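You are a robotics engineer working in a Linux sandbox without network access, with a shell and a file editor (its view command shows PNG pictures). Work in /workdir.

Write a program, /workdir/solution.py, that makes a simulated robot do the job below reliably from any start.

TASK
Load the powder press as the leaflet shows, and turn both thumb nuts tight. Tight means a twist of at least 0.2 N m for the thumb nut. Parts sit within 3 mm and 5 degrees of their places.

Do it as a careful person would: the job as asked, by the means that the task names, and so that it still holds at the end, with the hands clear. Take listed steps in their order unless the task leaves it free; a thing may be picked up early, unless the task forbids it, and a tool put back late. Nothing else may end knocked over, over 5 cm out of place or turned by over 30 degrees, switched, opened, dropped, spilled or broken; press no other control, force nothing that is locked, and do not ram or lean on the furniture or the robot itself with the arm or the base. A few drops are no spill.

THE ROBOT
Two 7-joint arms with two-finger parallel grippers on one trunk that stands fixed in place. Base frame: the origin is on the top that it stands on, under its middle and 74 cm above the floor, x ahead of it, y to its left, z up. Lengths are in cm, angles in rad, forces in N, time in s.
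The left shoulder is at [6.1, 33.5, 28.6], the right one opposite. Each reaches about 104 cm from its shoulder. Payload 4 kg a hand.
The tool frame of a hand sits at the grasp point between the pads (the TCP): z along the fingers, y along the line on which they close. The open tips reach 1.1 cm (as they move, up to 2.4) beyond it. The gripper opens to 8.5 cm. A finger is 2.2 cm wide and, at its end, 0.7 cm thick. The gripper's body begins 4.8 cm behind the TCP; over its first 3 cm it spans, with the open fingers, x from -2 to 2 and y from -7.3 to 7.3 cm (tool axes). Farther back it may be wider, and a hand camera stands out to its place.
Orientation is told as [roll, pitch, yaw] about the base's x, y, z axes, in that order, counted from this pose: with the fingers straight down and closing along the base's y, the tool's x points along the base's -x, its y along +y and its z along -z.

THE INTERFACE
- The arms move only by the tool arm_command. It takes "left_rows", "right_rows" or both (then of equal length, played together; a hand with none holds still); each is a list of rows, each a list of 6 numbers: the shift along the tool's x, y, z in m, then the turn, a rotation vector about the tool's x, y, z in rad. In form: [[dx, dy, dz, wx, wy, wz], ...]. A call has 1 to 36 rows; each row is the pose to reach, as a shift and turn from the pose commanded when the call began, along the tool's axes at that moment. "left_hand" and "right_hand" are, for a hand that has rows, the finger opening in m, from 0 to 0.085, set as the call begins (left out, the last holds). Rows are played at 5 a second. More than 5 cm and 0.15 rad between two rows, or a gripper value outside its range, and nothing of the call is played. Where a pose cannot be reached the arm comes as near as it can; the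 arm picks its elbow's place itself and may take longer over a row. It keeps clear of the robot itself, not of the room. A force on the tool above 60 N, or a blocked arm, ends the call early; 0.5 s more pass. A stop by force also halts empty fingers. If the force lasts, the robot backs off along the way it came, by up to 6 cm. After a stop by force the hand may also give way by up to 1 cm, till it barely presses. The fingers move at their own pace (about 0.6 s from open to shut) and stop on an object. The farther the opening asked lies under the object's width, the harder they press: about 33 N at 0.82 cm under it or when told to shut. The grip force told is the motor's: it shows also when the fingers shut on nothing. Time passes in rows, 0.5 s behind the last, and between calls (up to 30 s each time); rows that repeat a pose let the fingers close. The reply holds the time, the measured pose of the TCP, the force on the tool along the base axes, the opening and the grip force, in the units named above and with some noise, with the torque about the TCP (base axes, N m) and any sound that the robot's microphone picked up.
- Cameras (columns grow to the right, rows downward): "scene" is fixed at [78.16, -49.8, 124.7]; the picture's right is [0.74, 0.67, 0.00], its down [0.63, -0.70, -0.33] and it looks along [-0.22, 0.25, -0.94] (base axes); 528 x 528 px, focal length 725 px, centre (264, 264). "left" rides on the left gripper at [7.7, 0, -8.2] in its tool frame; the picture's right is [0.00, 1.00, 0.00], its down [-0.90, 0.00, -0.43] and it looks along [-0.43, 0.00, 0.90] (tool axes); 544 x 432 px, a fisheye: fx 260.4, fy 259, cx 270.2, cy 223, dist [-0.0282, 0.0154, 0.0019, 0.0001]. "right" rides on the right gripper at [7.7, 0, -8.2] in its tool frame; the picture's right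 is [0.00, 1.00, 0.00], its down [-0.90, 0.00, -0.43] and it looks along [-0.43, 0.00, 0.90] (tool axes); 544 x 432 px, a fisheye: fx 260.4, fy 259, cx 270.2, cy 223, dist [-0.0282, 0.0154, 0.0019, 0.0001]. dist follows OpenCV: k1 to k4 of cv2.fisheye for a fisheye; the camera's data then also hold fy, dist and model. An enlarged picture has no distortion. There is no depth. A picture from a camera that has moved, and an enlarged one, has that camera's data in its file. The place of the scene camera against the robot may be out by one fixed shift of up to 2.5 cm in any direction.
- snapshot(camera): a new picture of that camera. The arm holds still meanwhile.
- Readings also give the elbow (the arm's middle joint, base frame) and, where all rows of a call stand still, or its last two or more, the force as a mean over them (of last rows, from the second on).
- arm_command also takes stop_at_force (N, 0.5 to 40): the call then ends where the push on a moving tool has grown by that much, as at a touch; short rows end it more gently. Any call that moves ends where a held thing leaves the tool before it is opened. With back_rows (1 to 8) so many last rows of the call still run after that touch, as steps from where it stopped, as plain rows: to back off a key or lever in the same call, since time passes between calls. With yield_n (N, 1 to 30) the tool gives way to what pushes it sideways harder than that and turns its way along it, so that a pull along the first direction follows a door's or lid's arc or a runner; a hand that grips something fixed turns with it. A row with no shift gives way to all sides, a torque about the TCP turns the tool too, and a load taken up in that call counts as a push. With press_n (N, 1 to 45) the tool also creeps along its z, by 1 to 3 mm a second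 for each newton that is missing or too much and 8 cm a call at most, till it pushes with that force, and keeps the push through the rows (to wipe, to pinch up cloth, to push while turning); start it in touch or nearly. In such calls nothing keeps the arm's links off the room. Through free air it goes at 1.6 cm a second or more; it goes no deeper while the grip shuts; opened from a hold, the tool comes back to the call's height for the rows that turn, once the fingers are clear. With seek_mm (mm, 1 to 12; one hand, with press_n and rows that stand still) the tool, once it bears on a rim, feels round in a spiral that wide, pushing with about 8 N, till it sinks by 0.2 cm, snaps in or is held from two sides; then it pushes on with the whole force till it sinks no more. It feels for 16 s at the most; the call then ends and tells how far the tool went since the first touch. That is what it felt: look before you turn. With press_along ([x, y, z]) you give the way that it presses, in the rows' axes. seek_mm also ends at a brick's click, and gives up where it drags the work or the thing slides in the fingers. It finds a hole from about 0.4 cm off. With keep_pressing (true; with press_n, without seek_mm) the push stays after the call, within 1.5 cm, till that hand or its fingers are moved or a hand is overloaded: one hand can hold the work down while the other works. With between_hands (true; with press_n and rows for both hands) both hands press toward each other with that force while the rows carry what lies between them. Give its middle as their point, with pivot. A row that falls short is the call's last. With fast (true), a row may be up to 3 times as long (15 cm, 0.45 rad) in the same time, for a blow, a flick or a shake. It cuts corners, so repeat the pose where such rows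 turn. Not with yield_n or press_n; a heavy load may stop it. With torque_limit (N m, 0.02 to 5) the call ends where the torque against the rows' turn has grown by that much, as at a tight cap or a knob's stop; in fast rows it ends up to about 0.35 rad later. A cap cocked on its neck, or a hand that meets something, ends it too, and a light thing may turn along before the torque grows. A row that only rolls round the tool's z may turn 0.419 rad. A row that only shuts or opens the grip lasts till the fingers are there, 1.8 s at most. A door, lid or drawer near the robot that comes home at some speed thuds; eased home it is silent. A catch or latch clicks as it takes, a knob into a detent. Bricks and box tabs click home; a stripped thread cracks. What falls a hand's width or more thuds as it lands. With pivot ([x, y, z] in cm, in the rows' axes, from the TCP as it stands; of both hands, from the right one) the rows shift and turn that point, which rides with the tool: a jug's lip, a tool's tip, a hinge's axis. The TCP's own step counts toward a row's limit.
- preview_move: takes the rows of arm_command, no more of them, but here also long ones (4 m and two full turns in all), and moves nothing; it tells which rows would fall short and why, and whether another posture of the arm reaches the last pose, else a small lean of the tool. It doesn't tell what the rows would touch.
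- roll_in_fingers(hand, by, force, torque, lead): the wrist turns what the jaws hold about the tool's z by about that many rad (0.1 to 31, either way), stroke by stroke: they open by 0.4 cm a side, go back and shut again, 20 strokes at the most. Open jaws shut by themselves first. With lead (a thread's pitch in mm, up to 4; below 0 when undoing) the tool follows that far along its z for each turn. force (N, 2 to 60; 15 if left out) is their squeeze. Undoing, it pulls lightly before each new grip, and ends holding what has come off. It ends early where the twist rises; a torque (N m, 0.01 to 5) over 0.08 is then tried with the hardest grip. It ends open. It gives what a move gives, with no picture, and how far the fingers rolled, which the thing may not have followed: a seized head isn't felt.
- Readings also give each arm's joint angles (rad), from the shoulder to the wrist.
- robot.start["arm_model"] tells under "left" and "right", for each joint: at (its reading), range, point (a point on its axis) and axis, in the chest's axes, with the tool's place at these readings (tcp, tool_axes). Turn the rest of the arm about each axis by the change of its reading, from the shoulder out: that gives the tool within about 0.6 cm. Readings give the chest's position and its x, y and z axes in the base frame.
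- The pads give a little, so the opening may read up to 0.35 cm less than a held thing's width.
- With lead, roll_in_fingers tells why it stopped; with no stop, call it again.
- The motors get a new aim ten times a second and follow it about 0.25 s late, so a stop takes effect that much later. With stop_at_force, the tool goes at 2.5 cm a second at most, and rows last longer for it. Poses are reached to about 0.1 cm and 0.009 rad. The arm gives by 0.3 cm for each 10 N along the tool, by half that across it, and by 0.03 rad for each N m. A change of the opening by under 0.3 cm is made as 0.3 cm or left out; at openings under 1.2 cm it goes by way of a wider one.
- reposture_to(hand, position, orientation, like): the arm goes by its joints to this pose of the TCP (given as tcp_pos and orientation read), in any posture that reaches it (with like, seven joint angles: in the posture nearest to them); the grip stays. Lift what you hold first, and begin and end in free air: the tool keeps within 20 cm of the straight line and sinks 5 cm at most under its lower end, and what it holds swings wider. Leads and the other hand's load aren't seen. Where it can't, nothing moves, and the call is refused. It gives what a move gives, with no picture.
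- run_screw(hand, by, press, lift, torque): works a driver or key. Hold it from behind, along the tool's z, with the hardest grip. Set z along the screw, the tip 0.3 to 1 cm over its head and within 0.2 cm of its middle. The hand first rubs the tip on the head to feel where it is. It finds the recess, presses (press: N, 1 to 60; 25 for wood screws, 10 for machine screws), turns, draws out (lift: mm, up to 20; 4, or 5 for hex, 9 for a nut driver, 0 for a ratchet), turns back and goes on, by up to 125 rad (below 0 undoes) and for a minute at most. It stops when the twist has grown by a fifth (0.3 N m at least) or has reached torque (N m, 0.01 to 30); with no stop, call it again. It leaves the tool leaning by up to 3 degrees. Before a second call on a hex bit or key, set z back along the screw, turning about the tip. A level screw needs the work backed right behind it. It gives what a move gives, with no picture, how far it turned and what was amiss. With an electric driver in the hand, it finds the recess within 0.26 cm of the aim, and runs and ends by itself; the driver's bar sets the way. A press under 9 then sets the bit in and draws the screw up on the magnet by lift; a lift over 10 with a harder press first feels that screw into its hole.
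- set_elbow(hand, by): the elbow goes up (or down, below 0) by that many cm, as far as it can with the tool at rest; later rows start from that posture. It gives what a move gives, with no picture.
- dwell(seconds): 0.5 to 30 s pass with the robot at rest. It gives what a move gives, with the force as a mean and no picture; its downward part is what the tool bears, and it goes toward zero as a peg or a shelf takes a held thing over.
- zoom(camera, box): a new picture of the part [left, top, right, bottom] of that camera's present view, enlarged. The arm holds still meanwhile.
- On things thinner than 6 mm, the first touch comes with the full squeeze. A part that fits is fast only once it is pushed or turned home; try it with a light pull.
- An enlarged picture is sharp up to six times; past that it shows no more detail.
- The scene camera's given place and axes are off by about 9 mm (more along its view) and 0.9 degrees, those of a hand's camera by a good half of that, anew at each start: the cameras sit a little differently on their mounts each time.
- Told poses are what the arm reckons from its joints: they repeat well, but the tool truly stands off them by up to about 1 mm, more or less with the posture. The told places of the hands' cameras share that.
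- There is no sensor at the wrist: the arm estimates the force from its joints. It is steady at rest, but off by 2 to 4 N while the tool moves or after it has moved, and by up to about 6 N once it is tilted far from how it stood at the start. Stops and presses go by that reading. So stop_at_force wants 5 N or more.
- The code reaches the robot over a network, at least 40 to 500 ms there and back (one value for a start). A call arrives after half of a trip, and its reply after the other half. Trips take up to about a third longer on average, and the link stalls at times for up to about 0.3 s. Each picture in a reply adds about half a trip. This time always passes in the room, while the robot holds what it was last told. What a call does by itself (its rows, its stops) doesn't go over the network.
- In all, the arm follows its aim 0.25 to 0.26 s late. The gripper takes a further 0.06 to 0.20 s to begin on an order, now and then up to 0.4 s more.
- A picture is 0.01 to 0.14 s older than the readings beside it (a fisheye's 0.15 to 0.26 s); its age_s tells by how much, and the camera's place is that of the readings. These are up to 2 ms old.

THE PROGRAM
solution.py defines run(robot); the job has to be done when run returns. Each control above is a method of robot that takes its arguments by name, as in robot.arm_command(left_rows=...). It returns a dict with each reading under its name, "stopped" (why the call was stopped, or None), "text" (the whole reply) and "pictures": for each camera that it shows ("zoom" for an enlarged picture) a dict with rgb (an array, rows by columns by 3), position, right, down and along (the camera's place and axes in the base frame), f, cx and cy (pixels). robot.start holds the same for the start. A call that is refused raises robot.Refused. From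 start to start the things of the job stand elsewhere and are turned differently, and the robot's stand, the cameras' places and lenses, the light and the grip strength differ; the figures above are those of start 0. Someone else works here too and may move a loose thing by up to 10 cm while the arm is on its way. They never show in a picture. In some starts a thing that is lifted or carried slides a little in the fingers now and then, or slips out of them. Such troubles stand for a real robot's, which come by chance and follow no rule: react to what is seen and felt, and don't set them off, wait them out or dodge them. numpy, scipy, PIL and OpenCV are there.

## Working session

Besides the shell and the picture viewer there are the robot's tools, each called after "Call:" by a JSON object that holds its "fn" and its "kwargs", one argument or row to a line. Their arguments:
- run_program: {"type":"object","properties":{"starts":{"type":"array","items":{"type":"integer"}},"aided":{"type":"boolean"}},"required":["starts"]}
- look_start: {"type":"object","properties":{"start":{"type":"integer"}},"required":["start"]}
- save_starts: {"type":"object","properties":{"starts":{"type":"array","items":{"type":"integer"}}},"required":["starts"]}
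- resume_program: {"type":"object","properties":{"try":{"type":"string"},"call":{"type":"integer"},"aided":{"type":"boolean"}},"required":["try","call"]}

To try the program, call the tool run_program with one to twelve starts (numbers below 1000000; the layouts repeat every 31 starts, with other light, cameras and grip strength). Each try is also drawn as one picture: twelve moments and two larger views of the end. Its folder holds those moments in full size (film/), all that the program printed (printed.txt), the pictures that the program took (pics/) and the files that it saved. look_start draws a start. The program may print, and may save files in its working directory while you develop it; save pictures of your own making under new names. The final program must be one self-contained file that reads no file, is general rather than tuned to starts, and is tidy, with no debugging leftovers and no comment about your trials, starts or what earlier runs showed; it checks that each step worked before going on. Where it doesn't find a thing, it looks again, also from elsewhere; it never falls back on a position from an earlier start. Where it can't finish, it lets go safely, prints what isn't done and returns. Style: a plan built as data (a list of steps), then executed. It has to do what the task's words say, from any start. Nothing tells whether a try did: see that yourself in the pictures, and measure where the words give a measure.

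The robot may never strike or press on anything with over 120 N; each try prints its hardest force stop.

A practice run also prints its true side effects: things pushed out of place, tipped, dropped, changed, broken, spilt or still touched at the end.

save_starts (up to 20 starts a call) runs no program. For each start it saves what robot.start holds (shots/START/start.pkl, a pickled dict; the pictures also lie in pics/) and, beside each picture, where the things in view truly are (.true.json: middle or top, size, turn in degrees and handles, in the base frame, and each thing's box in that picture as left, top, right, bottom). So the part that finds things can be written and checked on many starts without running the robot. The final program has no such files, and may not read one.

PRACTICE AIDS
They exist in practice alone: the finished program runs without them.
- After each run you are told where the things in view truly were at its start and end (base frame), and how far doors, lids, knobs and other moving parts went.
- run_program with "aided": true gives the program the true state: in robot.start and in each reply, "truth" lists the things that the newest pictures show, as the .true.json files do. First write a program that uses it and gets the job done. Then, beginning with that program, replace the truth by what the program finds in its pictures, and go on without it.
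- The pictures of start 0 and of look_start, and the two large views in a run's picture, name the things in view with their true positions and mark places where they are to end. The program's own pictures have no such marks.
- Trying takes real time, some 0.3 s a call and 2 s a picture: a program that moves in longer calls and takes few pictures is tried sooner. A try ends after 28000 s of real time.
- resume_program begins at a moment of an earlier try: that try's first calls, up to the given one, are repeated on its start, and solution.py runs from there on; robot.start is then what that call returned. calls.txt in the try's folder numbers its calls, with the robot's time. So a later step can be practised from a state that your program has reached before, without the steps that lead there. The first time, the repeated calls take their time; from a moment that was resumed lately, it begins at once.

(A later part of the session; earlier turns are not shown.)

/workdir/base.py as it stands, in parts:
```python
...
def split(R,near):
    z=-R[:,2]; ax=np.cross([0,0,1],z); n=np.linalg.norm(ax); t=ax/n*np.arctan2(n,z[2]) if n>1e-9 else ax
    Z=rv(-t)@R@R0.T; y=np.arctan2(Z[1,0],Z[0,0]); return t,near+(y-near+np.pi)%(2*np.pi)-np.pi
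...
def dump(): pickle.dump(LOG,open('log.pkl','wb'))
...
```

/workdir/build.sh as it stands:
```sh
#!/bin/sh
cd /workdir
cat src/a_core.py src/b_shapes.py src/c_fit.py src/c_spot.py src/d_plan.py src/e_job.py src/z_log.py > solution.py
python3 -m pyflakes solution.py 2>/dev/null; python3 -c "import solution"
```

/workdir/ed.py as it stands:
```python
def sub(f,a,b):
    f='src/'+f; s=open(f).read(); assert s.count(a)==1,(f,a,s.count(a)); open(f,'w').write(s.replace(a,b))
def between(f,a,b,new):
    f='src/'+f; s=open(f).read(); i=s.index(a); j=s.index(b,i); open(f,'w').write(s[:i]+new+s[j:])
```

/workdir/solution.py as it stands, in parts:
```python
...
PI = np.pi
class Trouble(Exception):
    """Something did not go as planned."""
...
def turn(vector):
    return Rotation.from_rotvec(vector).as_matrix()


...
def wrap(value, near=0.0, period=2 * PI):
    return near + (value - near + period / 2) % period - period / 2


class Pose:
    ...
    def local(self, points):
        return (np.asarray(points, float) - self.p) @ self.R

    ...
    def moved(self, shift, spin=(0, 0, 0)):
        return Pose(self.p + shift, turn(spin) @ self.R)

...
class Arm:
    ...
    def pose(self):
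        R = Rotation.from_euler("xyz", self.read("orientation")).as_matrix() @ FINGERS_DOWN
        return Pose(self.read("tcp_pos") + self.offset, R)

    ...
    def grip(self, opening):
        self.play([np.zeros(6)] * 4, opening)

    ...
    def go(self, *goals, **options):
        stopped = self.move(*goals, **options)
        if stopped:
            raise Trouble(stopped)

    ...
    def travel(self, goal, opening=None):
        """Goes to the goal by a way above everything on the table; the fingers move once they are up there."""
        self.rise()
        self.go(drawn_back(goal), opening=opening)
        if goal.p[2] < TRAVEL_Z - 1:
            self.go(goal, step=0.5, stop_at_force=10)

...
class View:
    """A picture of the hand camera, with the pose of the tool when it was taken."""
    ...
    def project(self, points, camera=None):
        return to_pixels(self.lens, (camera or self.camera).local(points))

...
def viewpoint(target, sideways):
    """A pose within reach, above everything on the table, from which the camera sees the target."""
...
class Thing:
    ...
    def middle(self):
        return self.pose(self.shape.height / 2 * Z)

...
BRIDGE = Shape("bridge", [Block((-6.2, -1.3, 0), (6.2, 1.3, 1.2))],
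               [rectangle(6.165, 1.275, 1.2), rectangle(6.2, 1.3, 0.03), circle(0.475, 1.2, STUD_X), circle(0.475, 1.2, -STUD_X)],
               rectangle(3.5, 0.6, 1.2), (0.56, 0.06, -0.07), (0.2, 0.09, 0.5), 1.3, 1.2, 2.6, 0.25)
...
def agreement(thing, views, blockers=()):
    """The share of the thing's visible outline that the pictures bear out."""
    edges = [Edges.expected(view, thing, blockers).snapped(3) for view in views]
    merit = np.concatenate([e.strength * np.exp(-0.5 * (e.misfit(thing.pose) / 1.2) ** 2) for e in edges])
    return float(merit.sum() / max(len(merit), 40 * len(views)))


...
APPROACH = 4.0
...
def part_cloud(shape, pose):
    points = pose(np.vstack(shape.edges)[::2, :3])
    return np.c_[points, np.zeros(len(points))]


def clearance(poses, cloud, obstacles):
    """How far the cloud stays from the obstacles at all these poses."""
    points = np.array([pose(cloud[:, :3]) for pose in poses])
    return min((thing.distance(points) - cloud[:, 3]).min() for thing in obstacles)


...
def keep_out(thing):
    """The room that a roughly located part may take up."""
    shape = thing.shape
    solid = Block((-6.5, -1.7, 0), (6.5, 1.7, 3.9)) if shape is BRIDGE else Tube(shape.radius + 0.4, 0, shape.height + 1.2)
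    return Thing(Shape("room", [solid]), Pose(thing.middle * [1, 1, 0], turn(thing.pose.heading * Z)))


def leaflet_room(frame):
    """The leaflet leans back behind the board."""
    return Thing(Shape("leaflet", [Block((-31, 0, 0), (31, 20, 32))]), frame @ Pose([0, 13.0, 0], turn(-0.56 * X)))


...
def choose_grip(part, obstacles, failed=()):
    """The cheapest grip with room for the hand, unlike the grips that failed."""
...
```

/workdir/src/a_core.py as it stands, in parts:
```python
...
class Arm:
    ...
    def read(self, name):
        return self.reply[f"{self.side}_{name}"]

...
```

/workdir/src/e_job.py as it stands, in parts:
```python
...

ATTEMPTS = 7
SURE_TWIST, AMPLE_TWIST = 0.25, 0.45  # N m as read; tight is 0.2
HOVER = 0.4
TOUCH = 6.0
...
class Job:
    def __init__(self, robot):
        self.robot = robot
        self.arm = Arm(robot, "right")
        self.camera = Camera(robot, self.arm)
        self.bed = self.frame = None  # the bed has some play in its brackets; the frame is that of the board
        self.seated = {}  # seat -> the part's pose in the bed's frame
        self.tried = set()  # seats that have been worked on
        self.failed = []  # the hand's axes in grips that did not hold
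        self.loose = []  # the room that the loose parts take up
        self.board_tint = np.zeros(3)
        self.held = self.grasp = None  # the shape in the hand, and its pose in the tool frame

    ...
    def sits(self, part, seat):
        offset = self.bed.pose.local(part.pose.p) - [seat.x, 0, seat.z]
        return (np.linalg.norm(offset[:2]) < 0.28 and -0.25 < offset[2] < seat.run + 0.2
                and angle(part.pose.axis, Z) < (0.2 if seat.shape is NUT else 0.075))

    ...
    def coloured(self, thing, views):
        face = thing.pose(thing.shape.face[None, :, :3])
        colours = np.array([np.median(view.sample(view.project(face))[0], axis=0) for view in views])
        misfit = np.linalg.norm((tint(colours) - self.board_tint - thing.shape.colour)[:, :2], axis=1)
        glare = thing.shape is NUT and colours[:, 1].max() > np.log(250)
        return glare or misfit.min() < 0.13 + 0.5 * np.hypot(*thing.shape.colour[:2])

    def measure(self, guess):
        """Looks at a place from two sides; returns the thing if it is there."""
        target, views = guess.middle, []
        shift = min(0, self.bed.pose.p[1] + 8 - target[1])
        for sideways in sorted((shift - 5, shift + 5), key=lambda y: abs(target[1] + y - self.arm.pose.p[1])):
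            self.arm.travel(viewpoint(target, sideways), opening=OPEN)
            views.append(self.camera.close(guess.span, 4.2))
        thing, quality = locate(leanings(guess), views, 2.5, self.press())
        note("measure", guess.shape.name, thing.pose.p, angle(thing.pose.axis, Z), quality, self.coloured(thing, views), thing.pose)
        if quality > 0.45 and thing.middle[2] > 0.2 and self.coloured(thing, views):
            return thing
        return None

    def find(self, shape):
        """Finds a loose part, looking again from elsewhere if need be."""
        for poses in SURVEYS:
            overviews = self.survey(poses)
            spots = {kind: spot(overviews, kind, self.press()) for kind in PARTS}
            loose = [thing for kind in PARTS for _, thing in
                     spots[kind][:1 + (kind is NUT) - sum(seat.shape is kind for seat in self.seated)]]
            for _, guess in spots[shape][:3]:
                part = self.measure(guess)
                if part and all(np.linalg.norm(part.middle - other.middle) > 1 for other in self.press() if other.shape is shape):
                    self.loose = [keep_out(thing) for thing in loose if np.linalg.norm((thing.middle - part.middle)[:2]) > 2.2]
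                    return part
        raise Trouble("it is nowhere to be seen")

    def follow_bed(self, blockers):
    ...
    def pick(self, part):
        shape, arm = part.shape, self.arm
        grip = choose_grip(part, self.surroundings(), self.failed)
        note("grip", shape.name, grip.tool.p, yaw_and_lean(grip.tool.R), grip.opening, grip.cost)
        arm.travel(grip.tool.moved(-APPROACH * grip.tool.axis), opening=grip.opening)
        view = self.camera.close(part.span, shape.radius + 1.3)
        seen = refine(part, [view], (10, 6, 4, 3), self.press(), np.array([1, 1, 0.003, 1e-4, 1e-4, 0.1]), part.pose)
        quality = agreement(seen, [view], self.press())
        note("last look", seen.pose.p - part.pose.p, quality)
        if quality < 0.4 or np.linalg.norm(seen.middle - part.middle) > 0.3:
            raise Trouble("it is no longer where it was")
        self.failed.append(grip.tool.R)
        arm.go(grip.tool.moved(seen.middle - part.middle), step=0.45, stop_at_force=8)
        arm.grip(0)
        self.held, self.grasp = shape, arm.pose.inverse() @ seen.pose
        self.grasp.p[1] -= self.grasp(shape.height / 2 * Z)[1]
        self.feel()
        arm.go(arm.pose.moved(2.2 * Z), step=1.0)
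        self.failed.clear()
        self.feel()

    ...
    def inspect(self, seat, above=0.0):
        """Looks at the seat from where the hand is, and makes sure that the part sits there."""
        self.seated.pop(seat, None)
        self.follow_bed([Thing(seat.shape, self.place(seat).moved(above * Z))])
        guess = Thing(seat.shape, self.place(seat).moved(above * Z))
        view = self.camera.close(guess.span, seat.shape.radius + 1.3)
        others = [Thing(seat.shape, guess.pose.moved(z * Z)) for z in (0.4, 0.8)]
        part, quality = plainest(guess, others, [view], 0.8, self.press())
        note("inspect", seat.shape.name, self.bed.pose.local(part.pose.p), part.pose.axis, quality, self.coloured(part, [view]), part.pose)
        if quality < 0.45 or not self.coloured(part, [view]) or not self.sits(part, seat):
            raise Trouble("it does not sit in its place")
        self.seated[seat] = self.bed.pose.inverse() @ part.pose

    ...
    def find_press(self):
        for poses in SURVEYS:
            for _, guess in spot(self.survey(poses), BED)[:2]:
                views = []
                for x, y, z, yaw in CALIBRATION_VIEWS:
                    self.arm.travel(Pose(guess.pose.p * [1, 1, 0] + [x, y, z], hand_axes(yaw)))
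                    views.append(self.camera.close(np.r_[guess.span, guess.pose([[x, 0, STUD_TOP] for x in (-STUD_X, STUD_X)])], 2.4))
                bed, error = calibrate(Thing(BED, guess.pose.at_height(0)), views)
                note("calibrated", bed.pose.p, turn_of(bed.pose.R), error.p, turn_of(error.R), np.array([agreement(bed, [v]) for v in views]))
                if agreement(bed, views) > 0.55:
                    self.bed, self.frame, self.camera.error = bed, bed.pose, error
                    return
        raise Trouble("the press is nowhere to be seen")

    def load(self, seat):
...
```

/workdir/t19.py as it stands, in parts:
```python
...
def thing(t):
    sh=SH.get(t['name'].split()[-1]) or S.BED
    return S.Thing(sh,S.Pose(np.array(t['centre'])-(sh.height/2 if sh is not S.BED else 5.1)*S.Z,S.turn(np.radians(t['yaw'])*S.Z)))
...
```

```bash
cd /workdir; python3 - <<'E'
from ed import *
sub('e_job.py','''ATTEMPTS = 7
''','''ATTEMPTS = 7
CONVINCING = 0.56  # the agreement from which a fit counts as the thing itself
''')
sub('e_job.py','''        if quality > 0.45 and thing.middle[2] > 0.2 and self.coloured(thing, views):
            return thing
        return None
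''','''        sunk = thing.middle[2] < 0.2 or clearance([Pose()], part_cloud(thing.shape, thing.pose), self.press()) < -0.45
        return thing if quality > CONVINCING and not sunk and self.coloured(thing, views) else None
''')
sub('e_job.py','''            for _, guess in spots[shape][:3]:
                part = self.measure(guess)
                if part and all(np.linalg.norm(part.middle - other.middle) > 1 for other in self.press() if other.shape is shape):
                    self.loose = [keep_out(thing) for thing in loose if np.linalg.norm((thing.middle - part.middle)[:2]) > 2.2]
                    return part
''','''            for _, guess in spots[shape][:3]:
                with suppress(Trouble):
                    part = self.measure(guess)
                    if part and all(np.linalg.norm(part.middle - other.middle) > 1 for other in self.press() if other.shape is shape):
                        self.loose = [keep_out(thing) for thing in loose if np.linalg.norm((thing.middle - part.middle)[:2]) > 2.2]
                        return part
''')
sub('e_job.py','if quality < 0.45 or not self.coloured','if quality < CONVINCING or not self.coloured')
sub('e_job.py','if agreement(bed, views) > 0.55:','if agreement(bed, views) > CONVINCING:')
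sub('e_job.py','''        self.failed.append(grip.tool.R)
        arm.go(grip.tool''','''        arm.go(grip.tool''')
sub('e_job.py','''        arm.travel(grip.tool.moved(-APPROACH * grip.tool.axis), opening=grip.opening)
''','''        self.failed.append(grip.tool.R)
        arm.travel(grip.tool.moved(-APPROACH * grip.tool.axis), opening=grip.opening)
''')
sub('e_job.py','# the hand\'s axes in grips that did not hold','# the hand\'s axes in grips that have not held so far')
sub('e_job.py','''        return (np.linalg.norm(offset[:2]) < 0.28 and -0.25 < offset[2] < seat.run + 0.2
                and angle''','''        crosswise = seat.shape is BRIDGE and abs(wrap(part.pose.heading - self.bed.pose.heading, 0, PI)) > 0.075
        return (np.linalg.norm(offset[:2]) < 0.28 and -0.25 < offset[2] < seat.run + 0.2 and not crosswise
                and angle''')
E
./build.sh; cat > t20.py <<'E'
import pickle,json,glob,numpy as np,sys
import solution as S
from multiprocessing import Pool
np.set_printoptions(precision=1,suppress=True,linewidth=200)
SH={s.name:s for s in S.PARTS}
def layout(k):
    T={}
    for f in glob.glob(f'shots/{k}/pics/*.true.json'):
        for t in json.load(open(f))['things']: T[(t['name'],round(t['centre'][0]),round(t['centre'][1]))]=t
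    T=list(T.values()); bed=[t for t in T if 'bed' in t['name']][0]
    frame=S.Pose([bed['centre'][0],bed['centre'][1],0]); parts=[]
    for sh in S.PARTS:
        for t in T:
            if t['name'].split()[-1]==sh.name: parts.append(S.Thing(sh,S.Pose(np.array(t['centre'])-sh.height/2*S.Z,S.turn(np.radians(t['yaw'])*S.Z))))
    return frame,parts
def one(k):
    rng=np.random.default_rng(k); frame,parts=layout(k); out=[]
    seats=[s.seat for s in S.STEPS if s.action is S.Job.load]
    for i,p in enumerate(parts[:7]):
        press=[S.Thing(S.BED,frame)]+[S.Thing(s.shape,frame@S.Pose([s.x,0,s.z+s.run])) for s in seats[:i]]
        rest=parts[i+1:]; n=0
        for _ in range(200):
            a=rng.uniform(0,6.28); q=p.pose.p+rng.uniform(4,10)*np.array([np.cos(a),np.sin(a),0]); l=frame.local(q)
            on=abs(l[0])<28 and -18<l[1]<10; q[2]=0.8*on
            if q[1]<-36 or q[1]>-3: continue
            th=S.Thing(p.shape,S.Pose(q,S.turn((p.pose.heading+rng.uniform(-.5,.5))*S.Z)))
            cloud=S.part_cloud(p.shape,th.pose); low=cloud.copy(); low[:,2]=1.5
            if S.clearance([S.Pose()],cloud,[S.Thing(S.GROUND,frame)])<-0.05: continue
            gap=min(S.clearance([S.Pose()],c,press+rest+[S.Thing(S.FITTINGS,frame)]) for c in (cloud,low))
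            if gap<0.3: continue
            obst=press+[S.keep_out(t) for t in rest]+[S.Thing(S.FITTINGS,frame),S.leaflet_room(frame),S.Thing(S.GROUND,frame)]
            res='ok'
            try:
                shift=min(0,frame.p[1]+8-th.middle[1])
                for s in (shift-5,shift+5): S.viewpoint(th.middle,s)
                g=S.choose_grip(th,obst)
            except S.Trouble as e: res=str(e)
            out.append((k,p.shape.name,q[:2].round(1),l[:2].round(1),round(gap,1),res)); n+=1
            if n==int(sys.argv[1]): break
    return out
if __name__=='__main__':
    with Pool(2) as p: R=sum(p.map(one,range(31),1),[])
    pickle.dump(R,open('t20.pkl','wb'))
    print(len(R),'bad',sum(r[-1]!='ok' for r in R))
    for r in R:
        if r[-1]!='ok': print(*r)
E
time OMP_NUM_THREADS=1 timeout 560 python3 t20.py 4
```

```text
868 bad 11
9 bridge [ 39.1 -29.3] [ -6.4 -15.1] 0.6 there is no room for the fingers
10 bridge [ 47.4 -21.1] [-3.1 -6.9] 0.3 there is no room for the fingers
11 plunger [ 89.4 -11.9] [38.9  2.3] 18.0 there is no room for the fingers
11 bridge [ 54.6 -20.9] [ 4.1 -6.7] 0.6 there is no room for the fingers
13 bridge [ 50.6 -20.9] [ 0.1 -6.7] 0.6 there is no room for the fingers
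15 bridge [ 51.2 -21.1] [-4.3 -6.9] 0.4 there is no room for the fingers
22 bridge [ 43.5 -33.7] [ -2.  -19.5] 4.6 there is no room for the fingers
25 nut [ 90.7 -16.3] [40.2 -2.1] 13.7 there is no room for the fingers
25 nut [ 91.1 -17.2] [40.6 -3. ] 13.7 there is no room for the fingers
29 tile [ 56.8 -26.7] [  6.3 -12.5] 0.4 there is no room for the fingers
30 plunger [ 89.3 -10.5] [38.8  3.7] 19.3 there is no room for the fingers
real	0m42.564s
user	1m22.424s
sys	0m0.064s
```

```bash
cd /workdir; cat > t21.py <<'E'
import pickle,glob,numpy as np
np.set_printoptions(precision=1,suppress=True,linewidth=200)
n=0
for r in sorted(glob.glob('runs/*/log.pkl')):
    if r[5:8]<'011': continue
    log=pickle.load(open(r,'rb')); n+=1; prev=None; lastnote=None; pend=None
    for e in log:
        if e[0]!='note': prev=e; continue
        a=e[1]
        if a[0]=='grip': g=a
        if a[0]=='trouble' and ('left the tool' in a[2] or 'slipped' in a[2]):
            pend=(r[5:-8],g[1],'after',lastnote,'lift %.1f'%(prev[2]['right_tcp_pos'][2]-g[2][2]),'travel %.1f'%np.linalg.norm(prev[2]['right_tcp_pos'][:2]-g[2][:2]),a[2][8:20]); print(*pend)
        if pend and a[0]=='measure' and a[1]==pend[1] and a[4]>0.56 and a[5]:
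            print('      found at',a[2],'tilt %.2f q %.2f'%(a[3],a[4])); pend=None
        lastnote=a[0]
print(n,'runs')
E
python3 t21.py
```

```text
Traceback (most recent call last):
  File "/workdir/t21.py", line 6, in <module>
    log=pickle.load(open(r,'rb')); n+=1; prev=None; lastnote=None; pend=None
EOFError: Ran out of input
```

```bash
cd /workdir; find runs -name log.pkl -size -1k | head; df -h /workdir | tail -1; sed -i "s/    if r\[5:8\]<'011': continue/    if r[5:8]<'011' or __import__('os').path.getsize(r)==0: continue/" t21.py; python3 t21.py
```

```text
/dev/vda        252G  7.1G   75G   9% /Traceback (most recent call last):
  File "/workdir/t21.py", line 6, in <module>
    log=pickle.load(open(r,'rb')); n+=1; prev=None; lastnote=None; pend=None
EOFError: Ran out of input
```

```bash
cd /workdir; ls -lS runs/*/log.pkl | tail -3; python3 - <<'E'
s=open('t21.py').read()
s=s.replace("    log=pickle.load(open(r,'rb')); n+=1;","    try: log=pickle.load(open(r,'rb'))\n    except Exception: print('unreadable',r); continue\n    n+=1;")
open('t21.py','w').write(s)
E
python3 t21.py
```

```text
-rw-r--r-- 1 agent agent  9278444 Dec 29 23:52 runs/010_start47/log.pkl
-rw-r--r-- 1 agent agent  8159717 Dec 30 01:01 runs/011_start4/log.pkl
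-rw-r--r-- 1 agent agent  1158017 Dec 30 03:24 runs/017_start137/log.pkl
unreadable runs/011_start22/log.pkl
unreadable runs/011_start25/log.pkl
unreadable runs/011_start4/log.pkl
012_start6 tile after carry lift 10.0 travel 6.4 in row 7 (ri
      found at [ 20.9 -12.5   0.4] tilt 0.25 q 0.89
013_start5 bridge after carry lift 9.5 travel 0.9 in row 6 (ri
      found at [ 55.4 -25.6   1.7] tilt 0.13 q 0.93
013_start71 nut after carry lift 10.2 travel 6.3 in row 10 (r
      found at [ 68.7 -16.8   0.9] tilt 0.01 q 0.79
013_start71 nut after carry lift 8.4 travel 0.0 in row 4 (ri
      found at [ 68.7 -17.1   0.9] tilt 0.01 q 0.92
013_start76 bridge after carry lift 8.7 travel 0.1 in row 5 (ri
      found at [ 50.  -26.6   0.8] tilt 0.00 q 0.94
013_start82 nut after feel lift 2.2 travel 0.1 in row 4 (ri
      found at [ 50.8 -14.3   8.2] tilt 0.01 q 0.94
016_start111 nut after carry lift 10.2 travel 12.2 in row 11 (r
      found at [ 55.1 -16.5   0.8] tilt 0.01 q 0.92
016_start96 bridge after feel lift 2.2 travel 0.0 in row 4 (ri
      found at [ 38.6 -25.7   0.9] tilt 0.01 q 0.91
016_start96 nut after feel lift 2.1 travel 0.1 in row 4 (ri
      found at [ 46.  -14.1   8.2] tilt 0.01 q 0.94
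024_start1111 plunger after feel lift 2.2 travel 0.1 in row 4 (ri
      found at [ 48.9 -31.5   0.7] tilt 0.01 q 0.88
49 runs
```

```bash
cd /workdir; cp -r src src_024; cat > src/z_fault.py <<'E'

_rng=None; _dropped=set(); _insert=Job.insert
def _faulty_insert(self, seat):
    global _rng
    if _rng is None: _rng=np.random.default_rng(int(abs(np.sum(self.robot.start['right_tcp_pos']))*1000))
    if seat in _dropped: return _insert(self,seat)
    _dropped.add(seat)
    if _rng.random()>0.6: return _insert(self,seat)
    follow=self.arm.follow
    def cut(poses,**k):
        del self.arm.follow
        n=int(len(poses)*min(_rng.uniform(0.3,1.1),1)); follow(poses[:n])
        self.arm.grip(self.arm.opening+1.0); self.held=None
        raise Trouble('FORCED at %s'%self.bed.pose.local((self.arm.pose@self.grasp).p).round(1))
    self.arm.follow=cut
    return _insert(self,seat)
Job.insert=_faulty_insert
E
./build.sh; cat src/z_fault.py >> solution.py; python3 -c "import solution"
```

```text
(no output)
```

Call:
{"fn": "run_program", "kwargs": {
  "starts": [1087,1019,1050,1003,1006,1014,1021,1032],
  "aided": true
}}

```text
start 1087: the program ran to its end; ended at 767 s after 518 calls; force stops 0; side effects: none; picture: runs/025_start1087/film.png
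truly, at the start (base frame, cm): blush powder pan middle [36.2, -25.0, 1.3], turned 57.0 degrees; guide ring middle [36.8, -17.3, 1.8], turned -23.0 degrees; pressing tile middle [21.2, -20.5, 1.0], turned 139.0 degrees; plunger middle [82.3, -22.5, 1.2], turned -68.0 degrees; press bridge middle [56.9, -21.9, 1.4], turned -175.0 degrees; thumb nut middle [53.3, -34.6, 0.8], turned 180.0 degrees; thumb nut middle [68.8, -20.6, 1.6], turned 172.0 degrees; press leaflet middle [49.6, 12.6, 13.3], turned -12.0 degrees; press bed middle [50.5, -14.2, 5.1], turned 0.0 degrees; brown work board middle [50.5, -18.2, 0.9], turned 0.0 degrees
truly, at the end (base frame, cm): blush powder pan middle [50.5, -14.2, 2.8], turned 12.0 degrees; guide ring middle [50.6, -14.2, 3.6], turned -52.0 degrees; pressing tile middle [51.2, -7.5, 2.6], turned 162.0 degrees; plunger middle [82.3, -22.5, 1.2], turned -68.0 degrees; press bridge middle [56.9, -21.9, 1.4], turned -175.0 degrees; thumb nut middle [53.3, -34.6, 0.8], turned 180.0 degrees; thumb nut middle [68.8, -20.6, 1.6], turned 172.0 degrees; press leaflet middle [49.6, 12.6, 13.3], turned -12.0 degrees; press bed middle [50.5, -14.2, 5.1], turned 0.0 degrees; brown work board middle [50.5, -18.2, 0.9], turned 0.0 degrees
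  61   98.3 trouble put the pan into the recess FORCED at [-8.5 -9.7  3.6]
 138  214.6 trouble put the ring over the pan FORCED at [ 0. -0.  6.]
 205  325.9 trouble put the tile into the ring FORCED at [0.1 5.6 6.6]
 257  398.4 trouble put the tile into the ring it is nowhere to be seen
 309  471.8 trouble put the tile into the ring it is nowhere to be seen
 361  545.4 trouble put the tile into the ring it is nowhere to be seen
 413  618.3 trouble put the tile into the ring it is nowhere to be seen
 465  691.0 trouble put the tile into the ring it is nowhere to be seen
 517  764.0 trouble put the tile into the ring it is nowhere to be seen
Could not put the tile into the ring: it is nowhere to be seen.
Not done: put the tile into the ring; put the plunger on the tile; put the bridge over the studs; put the first nut on its stud; put the second nut on its stud; turn the first nut tight; turn the second nut tight; take the hand clear.

start 1019: the program ran to its end; ended at 696 s after 469 calls; force stops 0; side effects: none; picture: runs/025_start1019/film.png
truly, at the start (base frame, cm): blush powder pan middle [35.7, -13.1, 1.3], turned 126.0 degrees; guide ring middle [40.0, -25.8, 1.8], turned -77.0 degrees; pressing tile middle [23.1, -11.4, 1.4], turned 165.0 degrees; plunger middle [72.4, -13.7, 2.0], turned -136.0 degrees; press bridge middle [50.5, -25.7, 2.4], turned 0.0 degrees; thumb nut middle [65.4, -14.5, 1.6], turned -131.0 degrees; thumb nut middle [72.7, -21.1, 1.6], turned 28.0 degrees; press leaflet middle [52.5, 11.2, 13.3], turned -9.0 degrees; press bed middle [50.5, -14.2, 5.1], turned 0.0 degrees; brown work board middle [50.5, -18.2, 0.9], turned 0.0 degrees
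truly, at the end (base frame, cm): blush powder pan middle [50.5, -14.1, 2.8], turned 98.0 degrees; guide ring middle [50.6, -14.1, 3.6], turned -132.0 degrees; pressing tile middle [50.5, -14.0, 3.9], turned 136.0 degrees; plunger middle [50.6, -14.0, 5.7], turned -164.0 degrees; press bridge middle [53.5, -21.1, 1.4], turned 1.0 degrees; thumb nut middle [65.4, -14.5, 1.6], turned -131.0 degrees; thumb nut middle [72.7, -21.1, 1.6], turned 29.0 degrees; brown work board middle [50.5, -18.2, 0.9], turned 0.0 degrees; press bed middle [50.5, -14.2, 5.1], turned 0.0 degrees; press leaflet middle [52.5, 11.2, 13.3], turned -9.0 degrees
 103  153.0 trouble put the ring over the pan FORCED at [ 0.  -8.1  5.5]
 218  329.8 trouble put the tile into the ring FORCED at [0.  0.1 6.6]
 295  439.9 trouble put the bridge over the studs FORCED at [ 0.  -4.3 11. ]
 328  488.7 trouble put the bridge over the studs stopped in row 9 (right hand): the force on the tool changed by as muc
 356  527.6 trouble put the bridge over the studs there is no room for the fingers
 384  568.6 trouble put the bridge over the studs there is no room for the fingers
 412  609.7 trouble put the bridge over the studs there is no room for the fingers
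 440  649.9 trouble put the bridge over the studs there is no room for the fingers
 468  690.9 trouble put the bridge over the studs there is no room for the fingers
Could not put the bridge over the studs: there is no room for the fingers.
Not done: put the bridge over the studs; put the first nut on its stud; put the second nut on its stud; turn the first nut tight; turn the second nut tight; take the hand clear.

start 1050: the program ran to its end; ended at 1115 s after 562 calls; force stops 0; side effects: none; picture: runs/025_start1050/film.png
truly, at the start (base frame, cm): blush powder pan middle [35.7, -13.1, 1.3], turned 126.0 degrees; guide ring middle [40.0, -25.8, 1.8], turned -77.0 degrees; pressing tile middle [23.1, -11.4, 1.4], turned 165.0 degrees; plunger middle [72.4, -13.7, 2.0], turned -136.0 degrees; press bridge middle [50.5, -25.7, 2.4], turned 0.0 degrees; thumb nut middle [65.4, -14.5, 1.6], turned -131.0 degrees; thumb nut middle [72.7, -21.1, 1.6], turned 28.0 degrees; press leaflet middle [52.5, 11.2, 13.3], turned -9.0 degrees; press bed middle [50.5, -14.2, 5.1], turned 0.0 degrees; brown work board middle [50.5, -18.2, 0.9], turned 0.0 degrees
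truly, at the end (base frame, cm): blush powder pan middle [50.6, -14.2, 2.8], turned -13.0 degrees; guide ring middle [50.5, -14.3, 3.6], turned -132.0 degrees; pressing tile middle [50.6, -14.2, 3.9], turned 122.0 degrees; plunger middle [50.4, -14.2, 5.7], turned -178.0 degrees; press bridge middle [50.6, -14.2, 7.6], turned -1.0 degrees; thumb nut middle [45.9, -14.2, 8.9], turned -168.0 degrees; thumb nut middle [55.1, -14.3, 8.9], turned -15.0 degrees; brown work board middle [50.5, -18.2, 0.9], turned 0.0 degrees; press bed middle [50.5, -14.2, 5.1], turned -1.0 degrees; press leaflet middle [52.5, 11.2, 13.3], turned -9.0 degrees
  61   94.5 trouble put the pan into the recess FORCED at [0.  7.1 7. ]
 138  211.5 trouble put the ring over the pan FORCED at [ 0.1 -1.4  6. ]
 200  301.2 trouble put the tile into the ring FORCED at [-13.   5.   3.]
 283  417.7 trouble put the plunger on the tile FORCED at [10.9  3.7  4.6]
 366  536.3 trouble put the bridge over the studs FORCED at [ 0.1 -0.  11.1]
 401  588.2 trouble put the first nut on its stud FORCED at [-4.6 -0.  11.1]
 506  881.8 tight 0.339 [-4.589 -0.065  8.2  ]
 561 1110.8 tight 0.327 [ 4.61  -0.062  8.2  ]
The press is loaded and both nuts are tight.

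start 1003: the program ran to its end; ended at 911 s after 448 calls; force stops 0; side effects: none; picture: runs/025_start1003/film.png
truly, at the start (base frame, cm): blush powder pan middle [37.0, -10.7, 1.3], turned 0.0 degrees; guide ring middle [37.0, -19.2, 1.8], turned 0.0 degrees; pressing tile middle [35.5, -27.8, 1.4], turned -114.0 degrees; plunger middle [79.8, -10.6, 1.7], turned -73.0 degrees; press bridge middle [50.5, -25.7, 2.4], turned 0.0 degrees; thumb nut middle [62.3, -31.1, 1.6], turned -67.0 degrees; thumb nut middle [69.9, -20.7, 1.6], turned -44.0 degrees; press leaflet middle [46.4, 10.3, 13.3], turned -2.0 degrees; press bed middle [50.5, -14.2, 5.1], turned 0.0 degrees; brown work board middle [50.5, -18.2, 0.9], turned 0.0 degrees
truly, at the end (base frame, cm): blush powder pan middle [50.5, -14.3, 2.8], turned -29.0 degrees; guide ring middle [50.6, -14.3, 3.6], turned -29.0 degrees; pressing tile middle [50.6, -14.2, 3.9], turned -137.0 degrees; plunger middle [50.6, -14.2, 5.7], turned -102.0 degrees; press bridge middle [50.5, -14.2, 7.6], turned -1.0 degrees; thumb nut middle [55.1, -14.3, 8.9], turned -113.0 degrees; thumb nut middle [45.9, -14.2, 8.9], turned -86.0 degrees; brown work board middle [50.5, -18.2, 0.9], turned 0.0 degrees; press bed middle [50.5, -14.2, 5.1], turned -1.0 degrees; press leaflet middle [46.4, 10.3, 13.3], turned -2.0 degrees
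 145  197.9 trouble put the tile into the ring FORCED at [0.  0.1 6.5]
 295  410.3 trouble put the first nut on its stud FORCED at [-4.6 -0.1 11.1]
 392  688.2 tight 0.470 [-4.617 -0.067  8.2  ]
 447  906.9 tight 0.399 [ 4.584 -0.072  8.2  ]
The press is loaded and both nuts are tight.

start 1006: the program ran to its end; ended at 1192 s after 668 calls; force stops 0; side effects: none; picture: runs/025_start1006/film.png
truly, at the start (base frame, cm): blush powder pan middle [35.7, -14.4, 1.3], turned 173.0 degrees; guide ring middle [37.2, -22.2, 1.8], turned 113.0 degrees; pressing tile middle [24.9, -14.5, 1.4], turned 4.0 degrees; plunger middle [67.9, -5.6, 2.0], turned -58.0 degrees; press bridge middle [50.3, -26.5, 1.4], turned -87.0 degrees; thumb nut middle [65.2, -25.5, 1.6], turned 149.0 degrees; thumb nut middle [71.3, -17.7, 1.6], turned 35.0 degrees; press leaflet middle [47.5, 12.4, 13.3], turned -6.0 degrees; brown work board middle [50.5, -18.2, 0.9], turned 0.0 degrees; press bed middle [50.5, -14.2, 5.1], turned 0.0 degrees
truly, at the end (base frame, cm): blush powder pan middle [50.5, -14.1, 2.8], turned -153.0 degrees; guide ring middle [50.5, -14.1, 3.6], turned 163.0 degrees; pressing tile middle [50.6, -14.0, 3.9], turned -9.0 degrees; plunger middle [50.5, -14.0, 5.7], turned -116.0 degrees; press bridge middle [50.6, -14.2, 7.6], turned -1.0 degrees; thumb nut middle [45.9, -14.2, 8.9], turned 106.0 degrees; thumb nut middle [55.1, -14.2, 8.9], turned -25.0 degrees; brown work board middle [50.5, -18.2, 0.9], turned 0.0 degrees; press bed middle [50.5, -14.2, 5.1], turned 0.0 degrees; press leaflet middle [47.5, 12.4, 13.3], turned -6.0 degrees
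  61   86.3 trouble put the pan into the recess FORCED at [-1.3  6.3  7.6]
 138  188.7 trouble put the ring over the pan FORCED at [ 0.1 -6.7  6.1]
 221  306.4 trouble put the tile into the ring FORCED at [-0.   2.9  6.4]
 336  465.7 trouble put the plunger on the tile FORCED at [2.9 7.2 3.7]
 501  683.7 trouble put the second nut on its stud FORCED at [14.  -2.1  4. ]
 612  967.9 tight 0.431 [-4.603 -0.068  8.2  ]
 667 1188.2 tight 0.415 [ 4.593 -0.068  8.2  ]
The press is loaded and both nuts are tight.

start 1014: the program ran to its end; ended at 348 s after 266 calls; force stops 0; side effects: none; picture: runs/025_start1014/film.png
truly, at the start (base frame, cm): blush powder pan middle [32.0, -10.7, 1.3], turned 0.0 degrees; guide ring middle [33.8, -16.8, 1.8], turned 178.0 degrees; pressing tile middle [56.0, -19.7, 1.4], turned -112.0 degrees; plunger middle [43.9, -32.9, 1.8], turned 125.0 degrees; press bridge middle [45.0, -24.6, 2.4], turned -155.0 degrees; thumb nut middle [54.8, -29.4, 1.6], turned -149.0 degrees; thumb nut middle [74.1, -16.3, 1.3], turned 49.0 degrees; press leaflet middle [41.2, 12.5, 13.3], turned -13.0 degrees; brown work board middle [45.5, -18.2, 0.9], turned 0.0 degrees; press bed middle [45.5, -14.2, 5.1], turned 0.0 degrees
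truly, at the end (base frame, cm): blush powder pan middle [38.8, -5.4, 1.3], turned -1.0 degrees; guide ring middle [33.8, -16.8, 1.8], turned 178.0 degrees; pressing tile middle [56.0, -19.7, 1.4], turned -112.0 degrees; plunger middle [43.9, -32.9, 1.8], turned 125.0 degrees; press bridge middle [45.0, -24.6, 2.4], turned -155.0 degrees; thumb nut middle [54.8, -29.4, 1.6], turned -149.0 degrees; thumb nut middle [74.1, -16.3, 1.3], turned 48.0 degrees; press bed middle [45.5, -14.2, 5.1], turned 0.0 degrees; brown work board middle [45.5, -18.2, 0.9], turned 0.0 degrees; press leaflet middle [41.2, 12.5, 13.3], turned -13.0 degrees
  61   86.4 trouble put the pan into the recess FORCED at [-6.8  5.3  4.9]
  95  127.5 trouble put the pan into the recess it is nowhere to be seen
 129  170.6 trouble put the pan into the recess it is nowhere to be seen
 163  213.8 trouble put the pan into the recess it is nowhere to be seen
 197  256.6 trouble put the pan into the recess it is nowhere to be seen
 231  300.6 trouble put the pan into the recess it is nowhere to be seen
 265  344.0 trouble put the pan into the recess it is nowhere to be seen
Could not put the pan into the recess: it is nowhere to be seen.
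Not done: put the pan into the recess; put the ring over the pan; put the tile into the ring; put the plunger on the tile; put the bridge over the studs; put the first nut on its stud; put the second nut on its stud; turn the first nut tight; turn the second nut tight; take the hand clear.

start 1021: the program ran to its end; ended at 1040 s after 458 calls; force stops 0; side effects: none; picture: runs/025_start1021/film.png
truly, at the start (base frame, cm): blush powder pan middle [37.0, -10.7, 1.3], turned 0.0 degrees; guide ring middle [36.6, -23.7, 1.8], turned -145.0 degrees; pressing tile middle [55.5, -33.1, 1.1], turned 41.0 degrees; plunger middle [72.1, -10.7, 2.0], turned 142.0 degrees; press bridge middle [56.2, -23.1, 1.9], turned 170.0 degrees; thumb nut middle [68.5, -26.3, 1.6], turned 26.0 degrees; thumb nut middle [77.8, -17.1, 1.6], turned 96.0 degrees; press leaflet middle [46.0, 10.7, 13.3], turned 6.0 degrees; brown work board middle [50.5, -18.2, 0.9], turned 0.0 degrees; press bed middle [50.5, -14.2, 5.1], turned 0.0 degrees
truly, at the end (base frame, cm): blush powder pan middle [50.5, -14.2, 2.8], turned -3.0 degrees; guide ring middle [50.5, -14.2, 3.6], turned -172.0 degrees; pressing tile middle [50.6, -14.2, 3.9], turned 71.0 degrees; plunger middle [50.5, -14.3, 5.7], turned 98.0 degrees; press bridge middle [50.5, -14.2, 7.6], turned 180.0 degrees; thumb nut middle [45.9, -14.2, 8.9], turned -14.0 degrees; thumb nut middle [55.1, -14.3, 8.9], turned 37.0 degrees; brown work board middle [50.5, -18.2, 0.9], turned 0.0 degrees; press bed middle [50.5, -14.2, 5.1], turned -1.0 degrees; press leaflet middle [46.0, 10.7, 13.3], turned 6.0 degrees
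  54   93.8 trouble put the pan into the recess it slipped out of the fingers
 131  220.9 trouble put the ring over the pan FORCED at [0.1 0.1 5.9]
 402  800.3 tight 0.318 [-4.606 -0.003  8.2  ]
 457 1034.4 tight 0.384 [ 4.588 -0.05   8.2  ]
The press is loaded and both nuts are tight.

start 1032: the program ran to its end; ended at 391 s after 266 calls; force stops 0; side effects: none; picture: runs/025_start1032/film.png
truly, at the start (base frame, cm): blush powder pan middle [35.5, -25.7, 1.3], turned 134.0 degrees; guide ring middle [31.5, -15.6, 1.8], turned -136.0 degrees; pressing tile middle [12.5, -15.8, 0.6], turned 135.0 degrees; plunger middle [70.8, -9.6, 2.0], turned -58.0 degrees; press bridge middle [45.5, -25.7, 2.4], turned 0.0 degrees; thumb nut middle [37.8, -32.8, 1.3], turned -34.0 degrees; thumb nut middle [71.7, -17.2, 1.6], turned -23.0 degrees; press leaflet middle [46.7, 11.1, 13.3], turned -8.0 degrees; press bed middle [45.5, -14.2, 5.1], turned 0.0 degrees; brown work board middle [45.5, -18.2, 0.9], turned 0.0 degrees
truly, at the end (base frame, cm): blush powder pan middle [44.5, -20.4, 1.3], turned -115.0 degrees; guide ring middle [31.5, -15.6, 1.8], turned -136.0 degrees; pressing tile middle [12.5, -15.8, 0.6], turned 135.0 degrees; plunger middle [70.8, -9.6, 2.0], turned -58.0 degrees; press bridge middle [45.5, -25.7, 2.4], turned 0.0 degrees; thumb nut middle [37.8, -32.8, 1.3], turned -34.0 degrees; thumb nut middle [71.7, -17.2, 1.6], turned -23.0 degrees; press bed middle [45.5, -14.2, 5.1], turned 0.0 degrees; brown work board middle [45.5, -18.2, 0.9], turned 0.0 degrees; press leaflet middle [46.7, 11.1, 13.3], turned -8.0 degrees
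  61   95.3 trouble put the pan into the recess FORCED at [-1.3 -8.5  5.5]
  95  141.4 trouble put the pan into the recess it is nowhere to be seen
 129  190.2 trouble put the pan into the recess it is nowhere to be seen
 163  238.4 trouble put the pan into the recess it is nowhere to be seen
 197  287.0 trouble put the pan into the recess it is nowhere to be seen
 231  335.6 trouble put the pan into the recess it is nowhere to be seen
 265  386.2 trouble put the pan into the recess it is nowhere to be seen
Could not put the pan into the recess: it is nowhere to be seen.
Not done: put the pan into the recess; put the ring over the pan; put the tile into the ring; put the plunger on the tile; put the bridge over the studs; put the first nut on its stud; put the second nut on its stud; turn the first nut tight; turn the second nut tight; take the hand clear.
```

```bash
cd /workdir; python3 - <<'E'
import pickle,numpy as np,cv2
import solution as S
ims=[]
for r,n in (('1087','tile'),('1019','bridge'),('1014','pan'),('1032','pan')):
    log=pickle.load(open(f'runs/025_start{r}/log.pkl','rb'))
    T=[e for e in log if e[0]=='snapshot'][-9:]
    best=None
    for e in T:
        t=[t for t in e[2]['truth'] if t['name'].endswith(n)]
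        if not t: continue
        p=dict(e[2]['pictures']['right']); p['rgb']=cv2.imdecode(p['rgb'],1); v=S.View(p,8.5,S.Pose()); px=v.project(np.array(t[0]['centre']))
        d=np.linalg.norm(px-[270,170])
        if best is None or d<best[0]: best=(d,px,p['rgb'],t[0])
    print(r,best[3]); u,v=best[1].astype(int)+80; im=cv2.copyMakeBorder(best[2],80,80,80,80,0)
    ims.append(cv2.resize(im[v-75:v+75,u-75:u+75,::-1],(380,380),interpolation=cv2.INTER_CUBIC))
cv2.imwrite('pics/m1.png',np.hstack(ims))
E
sed -n '/FORCED at \[ 0.  -4.3/,$p' runs/025_start1019/notes.txt | cut -c1-170 | head -16
```

```text
1087 {'name': 'pressing tile', 'centre': [51.2, -7.5, 2.6], 'size': [3.6, 3.6, 1.2], 'yaw': 162.0, 'tilt': 90, 'foot_top_z': [0.1, 5.2]}
1019 {'name': 'press bridge', 'centre': [53.5, -21.1, 1.4], 'size': [12.4, 2.6, 1.2], 'yaw': 1.0, 'tilt': 180, 'foot_top_z': [0.8, 2.0]}
1014 {'name': 'blush powder pan', 'centre': [38.8, -5.4, 1.3], 'size': [3.7, 3.7, 1.0], 'yaw': -1.0, 'tilt': 180, 'foot_top_z': [0.8, 1.8]}
1032 {'name': 'blush powder pan', 'centre': [44.5, -20.4, 1.3], 'size': [3.7, 3.7, 1.0], 'yaw': -115.0, 'tilt': 180, 'foot_top_z': [0.8, 1.8]}
 295  439.9 trouble put the bridge over the studs FORCED at [ 0.  -4.3 11. ]
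 296  441.3 step put the bridge over the studs
 302  447.2 measure bridge [ 50.699 -14.123   5.82 ] 0.088 0.352 False
 308  455.1 measure plunger [ 50.56  -14.025   4.518] 0.004 0.825 True
 323  477.5 measure bridge [ 50.53  -21.933   0.824] 0.009 0.915 True
 323  477.5 grip bridge [ 50.529 -21.931   3.445] (np.float64(3.141333702623214), array([0., 0., 0.])) 3.300 0.638
 327  485.9 last look [-0.045 -0.015 -0.   ] 0.927
 328  488.7 trouble put the bridge over the studs stopped in row 9 (right hand): the force on the tool changed by as muc
 329  491.4 step put the bridge over the studs
 335  496.9 measure bridge [ 50.891 -15.241   7.584] 0.341 0.402 False
 341  504.9 measure plunger [ 50.541 -14.018   4.447] 0.004 0.830 True
 356  527.6 measure bridge [ 53.401 -21.062   0.795] 0.011 0.902 True
 356  527.6 trouble put the bridge over the studs there is no room for the fingers
 357  532.7 step put the bridge over the studs
 363  538.4 measure bridge [ 51.468 -14.908   8.599] 0.356 0.380 False
 369  546.2 measure plunger [ 50.537 -14.002   4.41 ] 0.005 0.809 True
```

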